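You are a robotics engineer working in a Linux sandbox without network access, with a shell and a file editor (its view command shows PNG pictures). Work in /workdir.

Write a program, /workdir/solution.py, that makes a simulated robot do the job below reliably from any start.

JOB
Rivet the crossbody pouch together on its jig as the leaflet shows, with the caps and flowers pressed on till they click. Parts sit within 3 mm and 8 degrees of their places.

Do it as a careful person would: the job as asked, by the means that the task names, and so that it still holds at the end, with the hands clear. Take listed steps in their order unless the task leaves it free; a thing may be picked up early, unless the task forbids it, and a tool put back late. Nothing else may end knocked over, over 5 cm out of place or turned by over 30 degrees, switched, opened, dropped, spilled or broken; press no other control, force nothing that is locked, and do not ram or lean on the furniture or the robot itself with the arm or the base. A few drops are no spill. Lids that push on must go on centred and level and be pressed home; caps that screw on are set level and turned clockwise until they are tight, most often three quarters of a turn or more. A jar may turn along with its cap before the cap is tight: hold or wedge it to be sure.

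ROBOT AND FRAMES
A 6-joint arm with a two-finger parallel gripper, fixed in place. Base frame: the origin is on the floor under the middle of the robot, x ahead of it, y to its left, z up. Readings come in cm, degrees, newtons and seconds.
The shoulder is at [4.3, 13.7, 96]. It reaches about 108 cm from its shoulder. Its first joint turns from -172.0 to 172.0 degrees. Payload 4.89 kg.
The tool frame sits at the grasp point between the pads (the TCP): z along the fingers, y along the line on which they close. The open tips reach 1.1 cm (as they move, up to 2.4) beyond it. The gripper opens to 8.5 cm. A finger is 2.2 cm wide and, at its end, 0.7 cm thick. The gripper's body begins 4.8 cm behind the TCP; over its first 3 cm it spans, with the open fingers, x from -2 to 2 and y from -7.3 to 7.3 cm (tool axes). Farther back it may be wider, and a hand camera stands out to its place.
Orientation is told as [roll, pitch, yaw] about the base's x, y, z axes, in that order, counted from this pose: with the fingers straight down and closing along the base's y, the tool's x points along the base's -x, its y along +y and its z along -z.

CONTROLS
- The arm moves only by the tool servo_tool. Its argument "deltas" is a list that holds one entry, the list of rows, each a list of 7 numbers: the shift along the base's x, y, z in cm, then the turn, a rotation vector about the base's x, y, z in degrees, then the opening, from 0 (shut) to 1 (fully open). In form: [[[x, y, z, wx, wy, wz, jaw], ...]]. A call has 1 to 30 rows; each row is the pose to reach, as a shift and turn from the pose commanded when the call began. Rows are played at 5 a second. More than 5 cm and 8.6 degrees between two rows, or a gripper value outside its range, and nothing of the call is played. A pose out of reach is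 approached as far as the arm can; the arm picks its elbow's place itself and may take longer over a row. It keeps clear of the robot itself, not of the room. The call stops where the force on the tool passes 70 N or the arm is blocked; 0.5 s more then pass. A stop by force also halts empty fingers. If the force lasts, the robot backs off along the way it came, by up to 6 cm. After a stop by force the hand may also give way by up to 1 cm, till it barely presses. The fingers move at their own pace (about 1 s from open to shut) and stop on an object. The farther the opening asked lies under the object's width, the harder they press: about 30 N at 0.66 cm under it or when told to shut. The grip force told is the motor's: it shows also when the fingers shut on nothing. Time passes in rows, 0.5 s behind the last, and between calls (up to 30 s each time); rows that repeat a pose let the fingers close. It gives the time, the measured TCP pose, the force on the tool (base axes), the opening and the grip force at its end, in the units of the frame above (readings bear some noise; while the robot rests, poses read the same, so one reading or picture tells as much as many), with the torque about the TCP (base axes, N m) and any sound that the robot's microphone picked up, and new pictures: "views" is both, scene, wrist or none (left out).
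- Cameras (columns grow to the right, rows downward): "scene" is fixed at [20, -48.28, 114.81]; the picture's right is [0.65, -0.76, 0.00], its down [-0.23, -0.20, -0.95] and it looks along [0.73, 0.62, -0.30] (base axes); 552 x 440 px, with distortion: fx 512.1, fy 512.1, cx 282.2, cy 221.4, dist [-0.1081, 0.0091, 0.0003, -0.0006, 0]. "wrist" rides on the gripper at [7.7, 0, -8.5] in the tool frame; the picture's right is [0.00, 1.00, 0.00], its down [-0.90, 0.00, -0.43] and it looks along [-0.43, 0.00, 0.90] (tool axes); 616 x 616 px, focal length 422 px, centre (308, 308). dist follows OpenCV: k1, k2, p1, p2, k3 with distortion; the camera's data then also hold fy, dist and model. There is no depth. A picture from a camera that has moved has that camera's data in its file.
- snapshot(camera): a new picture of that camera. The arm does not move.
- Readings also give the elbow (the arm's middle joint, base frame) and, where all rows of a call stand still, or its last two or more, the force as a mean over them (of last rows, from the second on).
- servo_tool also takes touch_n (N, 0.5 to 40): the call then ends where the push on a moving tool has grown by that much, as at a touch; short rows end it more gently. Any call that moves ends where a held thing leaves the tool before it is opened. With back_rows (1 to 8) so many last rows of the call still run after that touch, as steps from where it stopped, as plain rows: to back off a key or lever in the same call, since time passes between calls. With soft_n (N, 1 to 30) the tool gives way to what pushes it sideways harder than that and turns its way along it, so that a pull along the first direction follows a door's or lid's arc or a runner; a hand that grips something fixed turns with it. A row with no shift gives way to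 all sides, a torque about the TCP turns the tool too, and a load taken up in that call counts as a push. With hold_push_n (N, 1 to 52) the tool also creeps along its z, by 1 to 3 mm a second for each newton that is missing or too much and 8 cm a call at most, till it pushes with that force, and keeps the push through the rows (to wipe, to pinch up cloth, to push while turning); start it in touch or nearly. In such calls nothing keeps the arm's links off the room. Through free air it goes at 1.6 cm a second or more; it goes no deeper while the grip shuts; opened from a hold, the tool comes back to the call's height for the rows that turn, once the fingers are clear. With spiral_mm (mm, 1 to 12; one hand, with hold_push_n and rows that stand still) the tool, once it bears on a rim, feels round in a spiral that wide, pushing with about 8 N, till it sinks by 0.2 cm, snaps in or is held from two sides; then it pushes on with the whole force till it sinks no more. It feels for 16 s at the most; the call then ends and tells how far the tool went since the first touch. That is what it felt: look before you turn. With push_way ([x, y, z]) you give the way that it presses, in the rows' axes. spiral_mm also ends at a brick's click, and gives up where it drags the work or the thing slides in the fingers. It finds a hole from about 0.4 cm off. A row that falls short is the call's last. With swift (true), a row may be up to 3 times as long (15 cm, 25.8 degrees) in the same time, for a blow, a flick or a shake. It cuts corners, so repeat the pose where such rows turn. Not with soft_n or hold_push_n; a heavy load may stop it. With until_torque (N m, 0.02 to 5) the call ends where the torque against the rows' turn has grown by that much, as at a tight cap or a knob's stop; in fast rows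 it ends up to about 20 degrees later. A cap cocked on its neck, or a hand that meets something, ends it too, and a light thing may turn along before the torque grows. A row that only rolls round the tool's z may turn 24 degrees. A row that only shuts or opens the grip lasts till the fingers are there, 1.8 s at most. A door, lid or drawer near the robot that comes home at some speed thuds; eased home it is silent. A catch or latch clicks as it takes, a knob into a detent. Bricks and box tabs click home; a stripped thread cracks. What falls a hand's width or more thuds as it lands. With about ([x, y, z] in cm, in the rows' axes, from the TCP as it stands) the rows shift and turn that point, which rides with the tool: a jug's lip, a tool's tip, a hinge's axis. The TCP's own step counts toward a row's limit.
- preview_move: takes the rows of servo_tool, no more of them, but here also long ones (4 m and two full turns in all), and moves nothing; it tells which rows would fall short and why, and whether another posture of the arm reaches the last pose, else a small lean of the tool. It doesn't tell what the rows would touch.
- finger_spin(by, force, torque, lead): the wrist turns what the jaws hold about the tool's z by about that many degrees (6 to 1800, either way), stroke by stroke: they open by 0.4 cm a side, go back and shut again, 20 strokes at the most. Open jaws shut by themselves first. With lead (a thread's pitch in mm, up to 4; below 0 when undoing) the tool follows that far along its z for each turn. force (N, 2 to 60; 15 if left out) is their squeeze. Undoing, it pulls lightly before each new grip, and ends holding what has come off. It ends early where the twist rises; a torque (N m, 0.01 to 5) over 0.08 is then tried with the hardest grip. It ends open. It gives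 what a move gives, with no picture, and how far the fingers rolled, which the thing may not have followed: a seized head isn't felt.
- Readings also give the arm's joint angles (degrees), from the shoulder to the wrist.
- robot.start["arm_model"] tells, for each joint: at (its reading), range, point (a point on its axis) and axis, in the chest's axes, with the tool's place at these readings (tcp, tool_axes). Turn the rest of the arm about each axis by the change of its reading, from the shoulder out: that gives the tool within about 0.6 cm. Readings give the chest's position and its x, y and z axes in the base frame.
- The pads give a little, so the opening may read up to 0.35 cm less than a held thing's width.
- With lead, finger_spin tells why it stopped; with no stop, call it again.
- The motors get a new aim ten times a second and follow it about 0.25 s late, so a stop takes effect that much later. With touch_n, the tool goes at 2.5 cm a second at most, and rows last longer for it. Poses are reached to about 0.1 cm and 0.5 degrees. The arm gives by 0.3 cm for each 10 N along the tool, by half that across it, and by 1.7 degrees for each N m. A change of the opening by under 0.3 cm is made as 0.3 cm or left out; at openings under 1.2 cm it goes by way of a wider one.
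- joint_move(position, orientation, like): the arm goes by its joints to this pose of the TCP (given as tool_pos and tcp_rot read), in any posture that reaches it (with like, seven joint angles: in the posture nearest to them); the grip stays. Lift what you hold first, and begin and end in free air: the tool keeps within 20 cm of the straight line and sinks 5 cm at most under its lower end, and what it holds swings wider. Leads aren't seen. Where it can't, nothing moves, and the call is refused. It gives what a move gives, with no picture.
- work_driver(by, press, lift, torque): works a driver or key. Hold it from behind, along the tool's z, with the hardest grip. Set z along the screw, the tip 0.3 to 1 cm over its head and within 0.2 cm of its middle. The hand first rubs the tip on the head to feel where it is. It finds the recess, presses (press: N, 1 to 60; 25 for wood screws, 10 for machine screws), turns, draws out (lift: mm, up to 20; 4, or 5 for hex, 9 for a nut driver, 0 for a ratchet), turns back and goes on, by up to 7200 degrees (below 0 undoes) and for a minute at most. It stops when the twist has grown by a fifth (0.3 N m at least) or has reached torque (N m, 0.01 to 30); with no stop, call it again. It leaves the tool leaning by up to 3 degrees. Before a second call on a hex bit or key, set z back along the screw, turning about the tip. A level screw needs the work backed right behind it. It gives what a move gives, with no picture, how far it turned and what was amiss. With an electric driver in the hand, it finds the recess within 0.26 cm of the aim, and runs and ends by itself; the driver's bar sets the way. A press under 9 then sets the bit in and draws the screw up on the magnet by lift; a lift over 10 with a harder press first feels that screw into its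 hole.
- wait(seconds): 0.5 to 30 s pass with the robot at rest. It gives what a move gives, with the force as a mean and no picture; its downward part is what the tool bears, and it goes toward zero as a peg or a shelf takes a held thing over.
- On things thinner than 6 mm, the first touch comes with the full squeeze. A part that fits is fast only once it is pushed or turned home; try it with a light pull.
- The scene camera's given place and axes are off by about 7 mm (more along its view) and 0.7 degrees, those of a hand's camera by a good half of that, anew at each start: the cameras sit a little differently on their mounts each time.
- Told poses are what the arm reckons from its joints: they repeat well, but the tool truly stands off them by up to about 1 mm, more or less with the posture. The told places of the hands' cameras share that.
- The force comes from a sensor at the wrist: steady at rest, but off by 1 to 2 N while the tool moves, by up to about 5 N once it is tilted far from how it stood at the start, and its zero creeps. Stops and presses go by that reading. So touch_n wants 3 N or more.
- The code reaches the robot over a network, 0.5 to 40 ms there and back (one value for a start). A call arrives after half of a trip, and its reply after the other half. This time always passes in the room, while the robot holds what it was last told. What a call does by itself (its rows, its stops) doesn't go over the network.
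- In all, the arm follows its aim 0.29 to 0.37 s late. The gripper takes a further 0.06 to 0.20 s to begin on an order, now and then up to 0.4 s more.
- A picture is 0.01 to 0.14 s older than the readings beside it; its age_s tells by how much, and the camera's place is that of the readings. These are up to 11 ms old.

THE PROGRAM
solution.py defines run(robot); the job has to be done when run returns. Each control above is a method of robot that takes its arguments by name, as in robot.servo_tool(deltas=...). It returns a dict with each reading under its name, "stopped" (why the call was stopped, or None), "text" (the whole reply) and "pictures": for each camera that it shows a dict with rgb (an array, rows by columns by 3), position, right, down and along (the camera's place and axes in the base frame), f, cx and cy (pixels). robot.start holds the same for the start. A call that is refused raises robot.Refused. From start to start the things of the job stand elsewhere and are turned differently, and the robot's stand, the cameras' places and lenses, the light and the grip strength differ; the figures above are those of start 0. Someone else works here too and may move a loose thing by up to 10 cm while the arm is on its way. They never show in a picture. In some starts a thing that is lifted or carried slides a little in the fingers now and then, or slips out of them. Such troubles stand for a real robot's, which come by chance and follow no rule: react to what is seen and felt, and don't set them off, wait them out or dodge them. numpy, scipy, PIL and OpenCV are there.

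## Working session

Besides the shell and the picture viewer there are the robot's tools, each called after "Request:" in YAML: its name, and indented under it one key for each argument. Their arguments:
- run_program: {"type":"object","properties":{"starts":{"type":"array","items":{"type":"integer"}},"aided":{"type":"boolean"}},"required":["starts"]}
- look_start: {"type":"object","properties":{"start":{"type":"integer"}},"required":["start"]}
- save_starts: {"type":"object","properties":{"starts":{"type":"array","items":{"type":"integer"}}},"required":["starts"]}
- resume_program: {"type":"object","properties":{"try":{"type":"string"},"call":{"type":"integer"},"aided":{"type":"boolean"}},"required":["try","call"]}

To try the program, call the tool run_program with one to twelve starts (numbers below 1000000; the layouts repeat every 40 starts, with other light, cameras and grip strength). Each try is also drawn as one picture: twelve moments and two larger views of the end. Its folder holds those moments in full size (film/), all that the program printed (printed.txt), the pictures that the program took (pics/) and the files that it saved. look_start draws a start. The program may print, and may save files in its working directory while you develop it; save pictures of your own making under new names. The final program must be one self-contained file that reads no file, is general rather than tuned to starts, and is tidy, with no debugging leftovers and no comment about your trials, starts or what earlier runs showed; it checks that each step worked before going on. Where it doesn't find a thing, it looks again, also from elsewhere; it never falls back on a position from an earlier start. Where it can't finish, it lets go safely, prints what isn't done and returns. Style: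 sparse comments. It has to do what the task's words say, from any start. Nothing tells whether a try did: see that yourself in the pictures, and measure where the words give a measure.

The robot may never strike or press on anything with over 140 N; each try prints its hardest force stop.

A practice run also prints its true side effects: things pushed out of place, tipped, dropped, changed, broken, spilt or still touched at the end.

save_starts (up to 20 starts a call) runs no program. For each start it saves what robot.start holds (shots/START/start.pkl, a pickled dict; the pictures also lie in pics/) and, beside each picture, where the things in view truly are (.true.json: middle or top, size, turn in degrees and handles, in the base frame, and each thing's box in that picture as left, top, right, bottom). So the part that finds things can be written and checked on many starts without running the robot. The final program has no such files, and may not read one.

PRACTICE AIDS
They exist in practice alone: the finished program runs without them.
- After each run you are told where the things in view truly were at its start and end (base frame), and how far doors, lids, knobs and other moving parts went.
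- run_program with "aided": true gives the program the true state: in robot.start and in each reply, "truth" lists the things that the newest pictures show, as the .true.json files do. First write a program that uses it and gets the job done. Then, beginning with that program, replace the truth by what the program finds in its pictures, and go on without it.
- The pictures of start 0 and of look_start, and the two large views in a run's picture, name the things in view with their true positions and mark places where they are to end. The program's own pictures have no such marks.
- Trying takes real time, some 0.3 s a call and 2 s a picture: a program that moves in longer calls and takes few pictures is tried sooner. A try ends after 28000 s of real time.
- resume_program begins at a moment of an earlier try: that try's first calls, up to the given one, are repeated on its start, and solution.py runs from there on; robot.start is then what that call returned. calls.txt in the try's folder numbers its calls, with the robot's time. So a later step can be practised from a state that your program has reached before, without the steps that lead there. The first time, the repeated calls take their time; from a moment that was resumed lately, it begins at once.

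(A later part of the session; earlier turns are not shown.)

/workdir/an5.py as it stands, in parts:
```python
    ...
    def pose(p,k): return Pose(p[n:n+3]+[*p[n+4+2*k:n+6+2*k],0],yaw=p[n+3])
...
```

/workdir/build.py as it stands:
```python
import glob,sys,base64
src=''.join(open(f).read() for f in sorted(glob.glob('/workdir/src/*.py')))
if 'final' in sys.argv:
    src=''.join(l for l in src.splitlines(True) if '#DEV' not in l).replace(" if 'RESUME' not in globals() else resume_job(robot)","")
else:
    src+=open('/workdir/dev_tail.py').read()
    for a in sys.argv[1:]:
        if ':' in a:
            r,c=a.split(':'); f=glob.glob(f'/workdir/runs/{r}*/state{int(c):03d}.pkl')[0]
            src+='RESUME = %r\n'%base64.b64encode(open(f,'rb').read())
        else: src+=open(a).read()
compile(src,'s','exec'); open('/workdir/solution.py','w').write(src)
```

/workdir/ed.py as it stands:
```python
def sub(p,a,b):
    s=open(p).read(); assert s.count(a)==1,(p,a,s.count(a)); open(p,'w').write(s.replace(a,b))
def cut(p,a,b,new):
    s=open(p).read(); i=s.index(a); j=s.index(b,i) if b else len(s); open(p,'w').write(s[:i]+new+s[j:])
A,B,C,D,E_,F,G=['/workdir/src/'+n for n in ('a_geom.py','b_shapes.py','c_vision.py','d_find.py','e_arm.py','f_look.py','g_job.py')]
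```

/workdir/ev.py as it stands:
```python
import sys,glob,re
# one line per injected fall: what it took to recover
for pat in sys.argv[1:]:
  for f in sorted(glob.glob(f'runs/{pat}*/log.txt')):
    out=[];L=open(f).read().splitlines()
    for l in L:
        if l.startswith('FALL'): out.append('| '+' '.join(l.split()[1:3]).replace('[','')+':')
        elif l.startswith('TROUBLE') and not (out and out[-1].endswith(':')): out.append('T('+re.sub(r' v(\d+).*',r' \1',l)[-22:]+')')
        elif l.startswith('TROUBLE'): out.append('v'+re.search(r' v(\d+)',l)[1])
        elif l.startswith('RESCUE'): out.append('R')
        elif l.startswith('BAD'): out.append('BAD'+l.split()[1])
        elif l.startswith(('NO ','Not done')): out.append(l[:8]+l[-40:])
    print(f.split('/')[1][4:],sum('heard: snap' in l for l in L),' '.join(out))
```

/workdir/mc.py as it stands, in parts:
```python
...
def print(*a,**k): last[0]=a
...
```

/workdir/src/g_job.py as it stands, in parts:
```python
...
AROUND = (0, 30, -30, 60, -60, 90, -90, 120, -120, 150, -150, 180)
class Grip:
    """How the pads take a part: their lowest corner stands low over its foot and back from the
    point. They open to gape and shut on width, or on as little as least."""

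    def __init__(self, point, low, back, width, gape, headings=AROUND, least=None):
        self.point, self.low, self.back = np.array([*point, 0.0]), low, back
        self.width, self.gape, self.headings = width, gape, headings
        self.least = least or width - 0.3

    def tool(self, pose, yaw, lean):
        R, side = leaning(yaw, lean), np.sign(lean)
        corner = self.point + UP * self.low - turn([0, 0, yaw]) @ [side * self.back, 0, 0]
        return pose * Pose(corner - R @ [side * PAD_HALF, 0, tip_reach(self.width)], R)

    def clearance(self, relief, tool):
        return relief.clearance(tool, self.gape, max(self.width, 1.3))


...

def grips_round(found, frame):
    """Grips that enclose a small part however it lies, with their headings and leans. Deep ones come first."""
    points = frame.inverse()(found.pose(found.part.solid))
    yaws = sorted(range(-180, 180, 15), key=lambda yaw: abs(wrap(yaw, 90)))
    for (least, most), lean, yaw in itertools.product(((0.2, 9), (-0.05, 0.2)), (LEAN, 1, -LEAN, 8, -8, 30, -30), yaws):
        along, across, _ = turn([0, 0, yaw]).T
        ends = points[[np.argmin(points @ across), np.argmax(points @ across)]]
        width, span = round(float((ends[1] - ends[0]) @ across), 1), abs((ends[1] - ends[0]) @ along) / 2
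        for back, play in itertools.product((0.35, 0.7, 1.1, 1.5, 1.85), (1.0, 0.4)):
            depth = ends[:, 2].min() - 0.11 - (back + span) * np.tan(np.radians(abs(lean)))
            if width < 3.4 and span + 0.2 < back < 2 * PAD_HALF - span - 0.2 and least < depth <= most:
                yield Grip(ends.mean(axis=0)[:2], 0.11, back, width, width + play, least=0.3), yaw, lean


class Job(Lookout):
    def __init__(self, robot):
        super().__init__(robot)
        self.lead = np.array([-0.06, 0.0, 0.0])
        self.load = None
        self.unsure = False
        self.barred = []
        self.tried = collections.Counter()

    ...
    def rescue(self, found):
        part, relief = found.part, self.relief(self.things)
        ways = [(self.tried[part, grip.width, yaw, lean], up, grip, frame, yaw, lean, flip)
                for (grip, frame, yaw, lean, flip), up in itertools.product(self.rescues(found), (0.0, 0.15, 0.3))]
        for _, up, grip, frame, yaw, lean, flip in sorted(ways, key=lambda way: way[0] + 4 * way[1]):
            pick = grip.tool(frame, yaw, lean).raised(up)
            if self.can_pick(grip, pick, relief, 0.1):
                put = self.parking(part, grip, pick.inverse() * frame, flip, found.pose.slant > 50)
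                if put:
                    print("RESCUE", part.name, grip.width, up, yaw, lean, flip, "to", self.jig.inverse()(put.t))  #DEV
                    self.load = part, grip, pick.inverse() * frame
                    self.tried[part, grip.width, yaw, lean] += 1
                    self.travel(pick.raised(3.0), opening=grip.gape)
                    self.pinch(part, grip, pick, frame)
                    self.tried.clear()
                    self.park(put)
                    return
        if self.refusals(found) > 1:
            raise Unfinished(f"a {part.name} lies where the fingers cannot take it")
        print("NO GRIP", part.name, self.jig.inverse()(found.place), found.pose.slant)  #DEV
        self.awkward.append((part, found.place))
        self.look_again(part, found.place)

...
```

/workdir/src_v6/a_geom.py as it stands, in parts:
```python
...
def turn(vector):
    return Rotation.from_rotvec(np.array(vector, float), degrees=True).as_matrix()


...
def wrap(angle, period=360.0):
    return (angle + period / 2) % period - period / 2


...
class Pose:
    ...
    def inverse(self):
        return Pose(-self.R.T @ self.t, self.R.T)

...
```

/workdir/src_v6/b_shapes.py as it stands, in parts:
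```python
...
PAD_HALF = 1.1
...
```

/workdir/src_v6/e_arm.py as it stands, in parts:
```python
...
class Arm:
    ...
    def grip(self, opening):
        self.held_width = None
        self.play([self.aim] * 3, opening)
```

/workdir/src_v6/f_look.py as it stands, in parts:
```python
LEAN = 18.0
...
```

```bash
cd /workdir && cat > e.py <<'E'
from ed import *
sub(G,"itertools.product(((0.2, 9), (-0.05, 0.2)), (LEAN, 1, -LEAN, 8, -8, 30, -30), yaws):","itertools.product(depths, (LEAN, 1, -LEAN, 8, -8, 30, -30), yaws):")
sub(G,"    yaws = sorted(range(-180, 180, 15), key=lambda yaw: abs(wrap(yaw, 90)))\n","    yaws = sorted(range(-180, 180, 15), key=lambda yaw: abs(wrap(yaw, 90)))\n    depths = (0.2, 9), (-0.05, 0.2), (-0.45, -0.05)\n")
E
python e.py; (python mc.py 035_start95 12 POST 300 & python mc.py 035_start95 58 CAP 300 & python mc.py 035_start92 12 POST 300 & python mc.py 035_start92 64 CAP 300 & wait)
```

```text
POST {'direct': 154, ('BY_STEM', 0.0): 55, ('RIGHTING', 0.0): 57, ('round', 0.0): 33, ('usual', 0.3): 1} 6.2 []
POST {'direct': 156, ('BY_STEM', 0.0): 44, ('round', 0.0): 42, ('RIGHTING', 0.0): 54, 'none': 1, ('round', 0.3): 1, ('round', 0.15): 1, ('usual', 0.0): 1} 6.2 [(16.0, -10.7, 0, -54)]
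CAP {'direct': 138, ('round', 0.0): 111, ('RIGHTING', 0.0): 34, ('round', 0.15): 4, 'none': 4, ('RIGHTING', 0.15): 1, ('round', 0.3): 1, ('usual', 0.0): 3, ('usual', 0.15): 4} 4.8 [(16.0, -10.7, 0, -54), (16.0, -5.6, 90, -73), (10.8, 6.2, 0, 49), (12.5, -13.4, 90, -163)]
CAP {'direct': 138, ('round', 0.0): 117, ('RIGHTING', 0.0): 33, 'none': 3, ('round', 0.15): 5, ('round', 0.3): 1, ('usual', 0.15): 2, ('usual', 0.0): 1} 6.3 [(-3.7, -7.5, 90, -86), (11.0, 5.9, 90, 153), (10.8, 6.2, 0, 49)]
```

```bash
cd /workdir && cat > e.py <<'E'
from ed import *
cut(G,"def grips_round","class Job",'''def grips_round(found, frame):
    """Grips that enclose a small part however it lies, with their headings and leans."""
    points = frame.inverse()(found.pose(found.part.solid))
    yaws = sorted(range(-180, 180, 15), key=lambda yaw: abs(wrap(yaw, 90)))
    for lean, yaw in itertools.product((LEAN, 1, -LEAN, 8, -8, 30, -30), yaws):
        along, across, _ = turn([0, 0, yaw]).T
        ends = points[[np.argmin(points @ across), np.argmax(points @ across)]]
        width, span = round(float((ends[1] - ends[0]) @ across), 1), abs((ends[1] - ends[0]) @ along) / 2
        for back, play in itertools.product((0.35, 0.7, 1.1, 1.5, 1.85), (1.0, 0.4)):
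            short = max(0.0, 0.31 + (back + span) * np.tan(np.radians(abs(lean))) - ends[:, 2].min())
            if width < 3.4 and span + 0.2 < back < 2 * PAD_HALF - span - 0.2 and short < 0.65:
                yield Grip(ends.mean(axis=0)[:2], 0.11, back, width, width + play, least=0.3, short=short), yaw, lean


''')
cut(G,'''    """How the pads take a part''',"    def tool(self",'''    """How the pads take a part: their lowest corner stands low over its foot and back from the
    point. They open to gape and shut on width, or on as little as least. They may end short
    of the depth that a sure hold needs."""

    def __init__(self, point, low, back, width, gape, headings=AROUND, least=None, short=0.0):
        self.point, self.low, self.back = np.array([*point, 0.0]), low, back
        self.width, self.gape, self.headings = width, gape, headings
        self.least, self.short = least or width - 0.3, short

''')
sub(G,'''        ways = [(self.tried[part, grip.width, yaw, lean], up, grip, frame, yaw, lean, flip)
''','''        ways = [(self.tried[part, grip.width, yaw, lean] + 4 * (up + grip.short), up, grip, frame, yaw, lean, flip)
''')
sub(G,"key=lambda way: way[0] + 4 * way[1]):","key=lambda way: way[0]):")
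sub(G,'''print("RESCUE", part.name, grip.width, up,''','''print("RESCUE", part.name, (grip.width, grip.back, round(grip.short, 2)), up,''')
E
python e.py; python mc.py 035_start95 12 POST 100; sed -i 's/^_P = .*/_P = dict(post=0.75, panel=0.3, tab=0.3, cap=0.6, flower=0.3)/' x6.py; python build.py x6.py
```

```text
POST {'direct': 45, ('BY_STEM', 0.0): 15, ('round', 0.0): 15, ('RIGHTING', 0.0): 23, ('round', 0.15): 1, 'none': 1} 1.1 [(16.0, -10.7, 0, -54)]
```

Request:
run_program:
  starts: [123,128,129,130,131,132,133,134]

```text
start 123: the program ran to its end; ended at 298 s after 115 calls; force stops 0; side effects: none; picture: runs/037_start123/film.png
truly, at the start (base frame, cm): rivet post middle [78.7, 6.6, 76.3], turned -92.0 degrees; rivet post middle [78.6, 2.4, 76.3], turned -92.0 degrees; rivet post middle [78.4, -1.8, 76.3], turned -92.0 degrees; rivet post middle [82.9, 6.4, 76.3], turned -92.0 degrees; rivet post middle [82.8, 2.3, 76.3], turned -92.0 degrees; rivet post middle [82.6, -1.9, 76.3], turned -92.0 degrees; back panel middle [86.7, 55.4, 76.2], turned -91.0 degrees; tall pocket middle [86.0, 41.4, 76.2], turned -91.0 degrees; short pocket middle [89.7, -13.1, 76.2], turned -92.0 degrees; strap tab middle [79.2, -8.8, 76.0], turned -92.0 degrees; strap tab middle [79.0, -15.8, 76.0], turned -92.0 degrees; rivet cap middle [87.1, 6.3, 76.0], turned -92.0 degrees; rivet cap middle [87.0, 2.1, 76.0], turned -92.0 degrees; rivet cap middle [86.8, -2.1, 76.0], turned -92.0 degrees; rivet cap middle [91.3, 6.1, 76.0], turned -92.0 degrees; rivet cap middle [91.2, 1.9, 76.0], turned -92.0 degrees
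truly, at the end (base frame, cm): rivet post middle [94.8, 25.9, 77.0], turned -92.0 degrees; rivet post middle [84.2, 10.9, 75.8], turned -100.0 degrees; rivet post middle [94.8, 17.1, 77.0], turned -102.0 degrees; back panel middle [86.7, 55.4, 76.2], turned -91.0 degrees; tall pocket middle [86.0, 41.4, 76.2], turned -91.0 degrees; short pocket middle [89.7, -13.1, 76.2], turned -92.0 degrees; strap tab middle [79.2, -8.8, 76.0], turned -92.0 degrees; strap tab middle [79.0, -15.8, 76.0], turned -92.0 degrees; rivet cap middle [87.1, 6.3, 76.0], turned -92.0 degrees; rivet cap middle [87.0, 2.1, 76.0], turned -92.0 degrees; rivet cap middle [86.8, -2.1, 76.0], turned -92.0 degrees; rivet cap middle [91.3, 6.1, 76.0], turned -92.0 degrees; rivet cap middle [91.2, 1.9, 76.0], turned -92.0 degrees; rivet cap middle [91.0, -2.2, 76.0], turned -92.0 degrees; felt flower middle [95.0, 5.2, 76.1], turned -92.0 degrees; felt flower middle [94.8, -0.8, 76.1], turned -92.0 degrees
NO GRIP rivet post [ -1.08 -10.65  -0.63] 0.00044879105273857575
NO GRIP rivet post [ -1.09 -10.66  -0.61] 0.0005120528351747494
Not done: post 6, back panel, tall pocket, short pocket, left tab, right tab, cap 1, cap 2, cap 3, cap 4, cap 5, cap 6, yellow flower, pink flower (a rivet post lies where the fingers cannot take it).

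start 128: the program ran to its end; ended at 1767 s after 893 calls; force stops 0; side effects: none; picture: runs/037_start128/film.png
truly, at the start (base frame, cm): rivet post middle [70.2, -0.7, 76.3], turned -90.0 degrees; rivet post middle [70.2, -4.9, 76.3], turned -90.0 degrees; rivet post middle [70.2, -9.1, 76.3], turned -90.0 degrees; rivet post middle [74.4, -0.7, 76.3], turned -90.0 degrees; rivet post middle [74.4, -4.9, 76.3], turned -90.0 degrees; rivet post middle [74.4, -9.1, 76.3], turned -90.0 degrees; back panel middle [76.6, 54.8, 76.2], turned -90.0 degrees; tall pocket middle [76.2, 40.8, 76.2], turned -90.0 degrees; short pocket middle [81.9, -20.0, 76.2], turned -90.0 degrees; strap tab middle [71.2, -16.1, 76.0], turned -90.0 degrees; strap tab middle [71.2, -23.1, 76.0], turned -90.0 degrees; rivet cap middle [78.6, -0.7, 76.0], turned -90.0 degrees; rivet cap middle [78.6, -4.9, 76.0], turned -90.0 degrees; rivet cap middle [78.6, -9.1, 76.0], turned -90.0 degrees; rivet cap middle [82.8, -0.7, 76.0], turned -90.0 degrees; rivet cap middle [82.8, -4.9, 76.0], turned -90.0 degrees
truly, at the end (base frame, cm): back panel middle [84.0, 16.5, 77.1], turned -90.0 degrees; tall pocket middle [82.1, 16.5, 77.3], turned -90.0 degrees; short pocket middle [80.1, 16.5, 77.6], turned -90.0 degrees; strap tab middle [88.9, 10.0, 77.5], turned -90.0 degrees; rivet cap middle [88.8, 12.1, 77.7], turned -113.0 degrees; rivet cap middle [71.2, -1.9, 76.0], turned 68.0 degrees; rivet cap middle [78.6, -9.1, 76.0], turned -90.0 degrees; rivet cap middle [82.8, -9.1, 76.0], turned -90.0 degrees; felt flower middle [86.5, -1.5, 76.1], turned -90.0 degrees; felt flower middle [86.5, -7.5, 76.1], turned -90.0 degrees; rivet tray middle [78.0, -12.5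, 75.6], turned -90.0 degrees; rivet jig middle [84.0, 16.5, 76.1], turned -90.0 degrees; pressing board middle [103.5, -19.5, 75.6], turned -90.0 degrees; crossbody pouch leaflet middle [108.5, 16.5, 88.3], turned -90.0 degrees; dotted cotton piece middle [106.1, -21.5, 76.3], its own corners [[97.9, -12.2, 76.2], [97.7, -29.6, 76.6], [113.2, -30.3, 76.3], [113.5, -12.9, 76.2]], 100% lying open
Not done: cap 4, cap 5, cap 6, yellow flower, pink flower (the cap 4 would not go into its place).

start 129: the program ran to its end; ended at 1019 s after 435 calls; force stops 0; side effects: none; picture: runs/037_start129/film.png
truly, at the start (base frame, cm): rivet post middle [75.3, 11.6, 76.3], turned -93.0 degrees; rivet post middle [75.1, 7.4, 76.3], turned -93.0 degrees; rivet post middle [74.9, 3.2, 76.3], turned -93.0 degrees; rivet post middle [79.5, 11.4, 76.3], turned -93.0 degrees; rivet post middle [79.3, 7.2, 76.3], turned -93.0 degrees; rivet post middle [79.1, 3.0, 76.3], turned -93.0 degrees; back panel middle [82.0, 65.1, 76.2], turned -88.0 degrees; tall pocket middle [82.1, 51.1, 76.2], turned -88.0 degrees; short pocket middle [86.2, -8.2, 76.2], turned -93.0 degrees; strap tab middle [75.7, -3.9, 76.0], turned -93.0 degrees; strap tab middle [75.4, -10.8, 76.0], turned -93.0 degrees; rivet cap middle [83.7, 11.2, 76.0], turned -93.0 degrees; rivet cap middle [83.5, 7.0, 76.0], turned -93.0 degrees; rivet cap middle [83.3, 2.8, 76.0], turned -93.0 degrees; rivet cap middle [87.9, 11.0, 76.0], turned -93.0 degrees; rivet cap middle [87.7, 6.8, 76.0], turned -93.0 degrees
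truly, at the end (base frame, cm): back panel middle [89.0, 26.5, 77.1], turned -90.0 degrees; tall pocket middle [87.1, 26.5, 77.3], turned -90.0 degrees; short pocket middle [85.0, 26.5, 77.6], turned -90.0 degrees; strap tab middle [93.8, 33.1, 77.5], turned 90.0 degrees; strap tab middle [93.8, 19.9, 77.5], turned -92.0 degrees; rivet cap middle [93.8, 30.9, 77.7], turned 7.0 degrees; rivet cap middle [89.8, 22.1, 77.7], turned -18.0 degrees; rivet cap middle [80.3, 30.9, 77.7], turned -93.0 degrees; rivet cap middle [93.8, 22.1, 77.7], turned -159.0 degrees; rivet cap middle [89.8, 30.9, 77.7], turned -93.0 degrees; rivet cap middle [80.3, 22.1, 77.7], turned -26.0 degrees; felt flower middle [83.1, 28.1, 77.8], turned -149.0 degrees; felt flower middle [84.9, 24.6, 77.8], turned -31.0 degrees; rivet jig middle [89.0, 26.5, 76.1], turned -90.0 degrees; crossbody pouch leaflet middle [113.5, 26.5, 88.3], turned -90.0 degrees; rivet tray middle [82.6, -0.5, 75.6], turned -93.0 degrees
NO GRIP yellow flower [ 10.36 -14.62  -0.18] 0.00011211449168908476
Done: the pouch is riveted together.

start 130: the program ran to its end; ended at 1983 s after 954 calls; force stops 0; side effects: none; picture: runs/037_start130/film.png
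truly, at the start (base frame, cm): rivet post middle [79.9, -9.0, 76.3], turned -92.0 degrees; rivet post middle [79.7, -13.2, 76.3], turned -92.0 degrees; rivet post middle [79.6, -17.4, 76.3], turned -92.0 degrees; rivet post middle [84.1, -9.1, 76.3], turned -92.0 degrees; rivet post middle [83.9, -13.3, 76.3], turned -92.0 degrees; rivet post middle [83.8, -17.5, 76.3], turned -92.0 degrees; back panel middle [87.9, 44.7, 76.2], turned -91.0 degrees; tall pocket middle [87.2, 30.7, 76.2], turned -91.0 degrees; short pocket middle [90.9, -28.7, 76.2], turned -92.0 degrees; strap tab middle [80.4, -24.4, 76.0], turned -92.0 degrees; strap tab middle [80.2, -31.4, 76.0], turned -92.0 degrees; rivet cap middle [88.3, -9.3, 76.0], turned -92.0 degrees; rivet cap middle [88.1, -13.5, 76.0], turned -92.0 degrees; rivet cap middle [88.0, -17.7, 76.0], turned -92.0 degrees; rivet cap middle [92.5, -9.4, 76.0], turned -92.0 degrees; rivet cap middle [92.3, -13.6, 76.0], turned -92.0 degrees
truly, at the end (base frame, cm): rivet post middle [94.8, 10.9, 77.0], turned -34.0 degrees; rivet post middle [94.8, 2.1, 77.0], turned -101.0 degrees; rivet post middle [85.3, 2.1, 77.0], turned -102.0 degrees; rivet post middle [85.3, 10.9, 77.0], turned -92.0 degrees; back panel middle [94.0, 6.5, 77.1], turned -90.0 degrees; tall pocket middle [92.1, 6.5, 77.3], turned -90.0 degrees; short pocket middle [90.1, 6.5, 77.6], turned -91.0 degrees; strap tab middle [98.8, 12.9, 77.5], turned 90.0 degrees; strap tab middle [98.8, -0.1, 77.5], turned -91.0 degrees; rivet cap middle [98.8, 2.1, 77.7], turned -112.0 degrees; rivet cap middle [88.1, -13.5, 76.0], turned -92.0 degrees; rivet cap middle [88.0, -17.7, 76.0], turned -92.0 degrees; rivet cap middle [98.8, 10.8, 77.7], turned -44.0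 degrees; rivet cap middle [81.1, 27.6, 76.0], turned 111.0 degrees; rivet cap middle [92.2, -17.8, 76.0], turned -92.0 degrees; felt flower middle [96.1, -10.3, 76.1], turned -92.0 degrees
Not done: cap 3, cap 4, cap 5, cap 6, yellow flower, pink flower (the cap 3 would not go into its place).

start 131: the program ran to its end; ended at 1780 s after 897 calls; force stops 0; side effects: none; picture: runs/037_start131/film.png
truly, at the start (base frame, cm): rivet post middle [75.2, 5.3, 76.3], turned -92.0 degrees; rivet post middle [75.1, 1.1, 76.3], turned -92.0 degrees; rivet post middle [74.9, -3.1, 76.3], turned -92.0 degrees; rivet post middle [79.4, 5.2, 76.3], turned -92.0 degrees; rivet post middle [79.3, 1.0, 76.3], turned -92.0 degrees; rivet post middle [79.1, -3.2, 76.3], turned -92.0 degrees; back panel middle [82.4, 59.6, 76.2], turned -90.0 degrees; tall pocket middle [82.0, 45.6, 76.2], turned -90.0 degrees; short pocket middle [86.3, -14.4, 76.2], turned -92.0 degrees; strap tab middle [75.8, -10.1, 76.0], turned -92.0 degrees; strap tab middle [75.5, -17.1, 76.0], turned -92.0 degrees; rivet cap middle [83.6, 5.0, 76.0], turned -92.0 degrees; rivet cap middle [83.5, 0.8, 76.0], turned -92.0 degrees; rivet cap middle [83.3, -3.4, 76.0], turned -92.0 degrees; rivet cap middle [87.8, 4.9, 76.0], turned -92.0 degrees; rivet cap middle [87.7, 0.7, 76.0], turned -92.0 degrees
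truly, at the end (base frame, cm): rivet post middle [89.9, 25.9, 77.0], turned -96.0 degrees; rivet post middle [89.8, 17.1, 77.0], turned -99.0 degrees; rivet post middle [93.8, 17.0, 77.0], turned 170.0 degrees; back panel middle [89.1, 21.5, 77.1], turned -90.0 degrees; tall pocket middle [87.2, 21.5, 77.3], turned -90.0 degrees; short pocket middle [85.2, 21.5, 77.6], turned -91.0 degrees; strap tab middle [93.7, 27.9, 77.5], turned 90.0 degrees; strap tab middle [93.9, 14.9, 77.5], turned -90.0 degrees; rivet cap middle [76.2, 4.0, 76.0], turned 64.0 degrees; rivet cap middle [83.5, 0.8, 76.0], turned -92.0 degrees; rivet cap middle [83.3, -3.4, 76.0], turned -92.0 degrees; rivet cap middle [93.8, 25.9, 77.7], turned -113.0 degrees; rivet cap middle [87.7, 0.7, 76.0], turned -92.0 degrees; rivet cap middle [87.5, -3.5, 76.0], turned -92.0 degrees; felt flower middle [91.5, 4.0, 76.1], turned -92.0 degrees; felt flower middle [91.3, -2.0, 76.1], turned -92.0 degrees
Not done: cap 2, cap 3, cap 4, cap 5, cap 6, yellow flower, pink flower (the cap 2 would not go into its place).

start 132: the program ran to its end; ended at 2005 s after 972 calls; force stops 0; side effects: none; picture: runs/037_start132/film.png
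truly, at the start (base frame, cm): rivet post middle [74.5, -0.7, 76.3], turned -89.0 degrees; rivet post middle [74.6, -4.9, 76.3], turned -89.0 degrees; rivet post middle [74.6, -9.1, 76.3], turned -89.0 degrees; rivet post middle [78.7, -0.7, 76.3], turned -89.0 degrees; rivet post middle [78.8, -4.9, 76.3], turned -89.0 degrees; rivet post middle [78.8, -9.1, 76.3], turned -89.0 degrees; back panel middle [81.9, 53.3, 76.2], turned -92.0 degrees; tall pocket middle [81.0, 39.3, 76.2], turned -92.0 degrees; short pocket middle [86.5, -19.8, 76.2], turned -89.0 degrees; strap tab middle [75.8, -16.1, 76.0], turned -89.0 degrees; strap tab middle [75.9, -23.1, 76.0], turned -89.0 degrees; rivet cap middle [82.9, -0.6, 76.0], turned -89.0 degrees; rivet cap middle [83.0, -4.8, 76.0], turned -89.0 degrees; rivet cap middle [83.0, -9.0, 76.0], turned -89.0 degrees; rivet cap middle [87.1, -0.5, 76.0], turned -89.0 degrees; rivet cap middle [87.1, -4.7, 76.0], turned -89.0 degrees
truly, at the end (base frame, cm): rivet post middle [89.8, 20.9, 77.0], turned -81.0 degrees; rivet post middle [89.8, 12.1, 77.0], turned -83.0 degrees; rivet post middle [93.9, 20.9, 77.0], turned -78.0 degrees; rivet post middle [93.8, 12.1, 77.0], turned -58.0 degrees; back panel middle [89.0, 16.5, 77.1], turned -90.0 degrees; tall pocket middle [87.1, 16.5, 77.3], turned -90.0 degrees; short pocket middle [85.1, 16.5, 77.6], turned -90.0 degrees; strap tab middle [93.8, 23.0, 77.5], turned 90.0 degrees; strap tab middle [93.8, 9.9, 77.5], turned -90.0 degrees; rivet cap middle [82.9, -0.6, 76.0], turned -89.0 degrees; rivet cap middle [79.0, -6.9, 76.0], turned -88.0 degrees; rivet cap middle [83.0, -9.0, 76.0], turned -89.0 degrees; rivet cap middle [95.6, 19.3, 77.2], turned -85.0 degrees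; rivet cap middle [87.1, -4.7, 76.0], turned -89.0 degrees; rivet cap middle [87.2, -8.9, 76.0], turned -89.0 degrees; felt flower middle [90.8, -1.2, 76.1], turned -89.0 degrees
Not done: cap 1, cap 2, cap 3, cap 4, cap 5, cap 6, yellow flower, pink flower (the cap 1 would not go into its place).

start 133: the program ran to its end; ended at 989 s after 431 calls; force stops 0; side effects: none; picture: runs/037_start133/film.png
truly, at the start (base frame, cm): rivet post middle [69.2, -5.0, 76.3], turned -89.0 degrees; rivet post middle [69.3, -9.2, 76.3], turned -89.0 degrees; rivet post middle [69.4, -13.4, 76.3], turned -89.0 degrees; rivet post middle [73.4, -4.9, 76.3], turned -89.0 degrees; rivet post middle [73.5, -9.1, 76.3], turned -89.0 degrees; rivet post middle [73.6, -13.3, 76.3], turned -89.0 degrees; back panel middle [76.6, 49.5, 76.2], turned -92.0 degrees; tall pocket middle [75.6, 35.5, 76.2], turned -92.0 degrees; short pocket middle [81.4, -24.0, 76.2], turned -89.0 degrees; strap tab middle [70.6, -20.4, 76.0], turned -89.0 degrees; strap tab middle [70.8, -27.4, 76.0], turned -89.0 degrees; rivet cap middle [77.6, -4.8, 76.0], turned -89.0 degrees; rivet cap middle [77.7, -9.0, 76.0], turned -89.0 degrees; rivet cap middle [77.8, -13.2, 76.0], turned -89.0 degrees; rivet cap middle [81.8, -4.7, 76.0], turned -89.0 degrees; rivet cap middle [81.9, -8.9, 76.0], turned -89.0 degrees
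truly, at the end (base frame, cm): back panel middle [84.0, 11.5, 77.1], turned -90.0 degrees; tall pocket middle [82.1, 11.5, 77.3], turned -90.0 degrees; short pocket middle [80.2, 11.5, 77.6], turned -90.0 degrees; strap tab middle [88.7, 18.1, 77.5], turned 91.0 degrees; strap tab middle [88.8, 4.9, 77.5], turned -90.0 degrees; rivet cap middle [88.8, 7.1, 77.7], turned -22.0 degrees; rivet cap middle [84.8, 7.1, 77.7], turned -83.0 degrees; rivet cap middle [75.4, 15.9, 77.7], turned -86.0 degrees; rivet cap middle [88.8, 15.9, 77.7], turned -157.0 degrees; rivet cap middle [84.8, 15.9, 77.7], turned -22.0 degrees; rivet cap middle [75.4, 7.1, 77.7], turned -84.0 degrees; felt flower middle [78.3, 13.1, 77.8], turned -150.0 degrees; felt flower middle [80.1, 9.6, 77.8], turned -90.0 degrees; rivet jig middle [84.0, 11.5, 76.1], turned -90.0 degrees; crossbody pouch leaflet middle [108.5, 11.5, 88.3], turned -90.0 degrees; rivet tray middle [77.3, -16.6, 75.6], turned -89.0 degrees
Done: the pouch is riveted together.

start 134: the program ran to its end; ended at 1824 s after 929 calls; force stops 0; side effects: none; picture: runs/037_start134/film.png
truly, at the start (base frame, cm): rivet post middle [70.3, 0.4, 76.3], turned -92.0 degrees; rivet post middle [70.2, -3.8, 76.3], turned -92.0 degrees; rivet post middle [70.1, -8.0, 76.3], turned -92.0 degrees; rivet post middle [74.5, 0.3, 76.3], turned -92.0 degrees; rivet post middle [74.4, -3.9, 76.3], turned -92.0 degrees; rivet post middle [74.3, -8.1, 76.3], turned -92.0 degrees; back panel middle [76.7, 50.3, 76.2], turned -90.0 degrees; tall pocket middle [76.2, 36.3, 76.2], turned -90.0 degrees; short pocket middle [81.5, -19.2, 76.2], turned -92.0 degrees; strap tab middle [71.0, -15.0, 76.0],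 turned -92.0 degrees; strap tab middle [70.8, -22.0, 76.0], turned -92.0 degrees; rivet cap middle [78.7, 0.2, 76.0], turned -92.0 degrees; rivet cap middle [78.6, -4.0, 76.0], turned -92.0 degrees; rivet cap middle [78.5, -8.2, 76.0], turned -92.0 degrees; rivet cap middle [82.9, 0.1, 76.0], turned -92.0 degrees; rivet cap middle [82.8, -4.1, 76.0], turned -92.0 degrees
truly, at the end (base frame, cm): back panel middle [84.0, 16.4, 77.1], turned -90.0 degrees; tall pocket middle [82.1, 16.4, 77.3], turned -90.0 degrees; short pocket middle [80.1, 16.5, 77.6], turned -90.0 degrees; strap tab middle [88.8, 23.1, 77.5], turned 90.0 degrees; strap tab middle [88.8, 9.9, 77.5], turned -92.0 degrees; rivet cap middle [88.8, 12.1, 77.7], turned -24.0 degrees; rivet cap middle [84.8, 12.1, 77.7], turned -99.0 degrees; rivet cap middle [75.3, 20.9, 77.7], turned -112.0 degrees; rivet cap middle [88.8, 20.9, 77.7], turned -111.0 degrees; rivet cap middle [84.8, 20.9, 77.7], turned -23.0 degrees; rivet cap middle [71.4, -0.8, 76.0], turned 65.0 degrees; felt flower middle [86.6, -0.8, 76.1], turned -92.0 degrees; felt flower middle [86.5, -6.8, 76.1], turned -92.0 degrees; rivet tray middle [77.8, -11.6, 75.6], turned -92.0 degrees; rivet jig middle [84.0, 16.5, 76.1], turned -90.0 degrees; pressing board middle [103.5, -19.5, 75.6], turned -90.0 degrees
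Not done: cap 6, yellow flower, pink flower (the cap 6 would not go into its place).
```

```bash
cd /workdir && ls && python ev.py 037 && wc -l src/*.py
```

```text
an0.py
an1.py
an2.py
an3.py
an4.py
an5.py
an6.py
build.py
chk.py
dev_tail.py
e.py
e1.py
ed.py
ev.py
exall.py
fixstate.py
lib0.py
lib1.py
mc.py
mont.py
off.py
pics
reach.py
runs
shots
solution.py
src
src_v1
src_v2
src_v3
src_v4
src_v5
src_v6
st.py
start0
t1.py
tools_list.py
v.py
x1.py
x2.py
x3.py
x4.py
x5.py
x6.py
start123 0 | post 1: v9 T(is not where it was 14) NO GRIP 08 -10.65  -0.63] 0.00044879105273857575 T(is not where it was 34) | post 4: v41 | post 5: v51 NO GRIP .09 -10.66  -0.61] 0.0005120528351747494 Not done lies where the fingers cannot take it).
start128 3 | post 1: v9 | post 2: v17 | post 4: v29 | post 5: v39 | post 6: v48 | tall pocket: v64 | cap 1: v88 | cap 4: v100 T(p 4 will not go in 107) T(p 4 will not go in 114) T(p 4 will not go in 121) T(p 4 will not go in 128) T(p 4 will not go in 135) T(p 4 will not go in 142) T(p 4 will not go in 149) T(p 4 will not go in 156) T(p 4 will not go in 163) T(p 4 will not go in 170) T(p 4 will not go in 177) Not done(the cap 4 would not go into its place).
start129 8 | post 2: v12 R | post 3: v33 R R | post 5: v55 | post 6: v64 | cap 1: v95 | cap 4: v107 | cap 5: v115 | cap 6: v122 | yellow flower: v131 R NO GRIP 36 -14.62  -0.18] 0.00011211449168908476 R | pink flower: v154
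start130 2 | post 1: v9 | post 2: v17 R R T(rt left the fingers 34) | post 3: v44 R R | post 4: v63 | post 6: v76 | back panel: v88 | tall pocket: v102 | cap 1: v126 R | cap 2: v140 | cap 3: v149 T(p 3 will not go in 155) T(p 3 will not go in 162) T(p 3 will not go in 169) T(p 3 will not go in 176) T(p 3 will not go in 183) T(p 3 will not go in 190) T(p 3 will not go in 197) T(p 3 will not go in 204) T(p 3 will not go in 211) T(p 3 will not go in 218) T(lid in the fingers 225) Not done(the cap 3 would not go into its place).
start131 1 | post 1: v9 R R | post 2: v27 T(is not where it was 37) | post 4: v47 | post 6: v60 | left tab: v84 | cap 2: v99 T(p 2 will not go in 107) T(p 2 will not go in 115) T(p 2 will not go in 123) T(p 2 will not go in 131) T(p 2 will not go in 139) T(p 2 will not go in 147) T(p 2 will not go in 155) T(p 2 will not go in 163) T(p 2 will not go in 171) T(p 2 will not go in 179) T(p 2 will not go in 187) Not done(the cap 2 would not go into its place).
start132 0 | post 1: v9 | post 2: v17 R R | post 3: v36 | post 4: v45 | post 5: v54 | back panel: v68 R | tall pocket: v84 | short pocket: v97 | left tab: v110 | right tab: v119 R | cap 1: v135 T(p 1 will not go in 143) T(p 1 will not go in 151) T(p 1 will not go in 159) T(p 1 will not go in 167) T(p 1 will not go in 175) T(p 1 will not go in 183) T(p 1 will not go in 191) T(p 1 will not go in 199) T(p 1 will not go in 207) T(p 1 will not go in 215) T(p 1 will not go in 223) Not done(the cap 1 would not go into its place).
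start133 8 | post 1: v9 | post 2: v17 | post 3: v30 | post 4: v39 | post 5: v48 | post 6: v57 | short pocket: v77 | left tab: v93 | right tab: v108 | cap 2: v121 | cap 3: v130 R R | pink flower: v160
start134 5 | post 1: v9 R R | post 4: v33 | post 5: v42 | post 6: v51 | short pocket: v71 | cap 1: v94 R | cap 2: v113 | cap 3: v122 | cap 5: v132 | cap 6: v140 T(p 6 will not go in 147) T(p 6 will not go in 154) T(p 6 will not go in 161) T(p 6 will not go in 168) T(s not where it was 174) T(p 6 will not go in 181) T(p 6 will not go in 188) T(p 6 will not go in 195) T(p 6 will not go in 202) T(p 6 will not go in 209) T(p 6 will not go in 216) Not done(the cap 6 would not go into its place).
   73 src/a_geom.py
  172 src/b_shapes.py
  219 src/c_vision.py
  216 src/d_find.py
  111 src/e_arm.py
  229 src/f_look.py
  452 src/g_job.py
 1472 total
```

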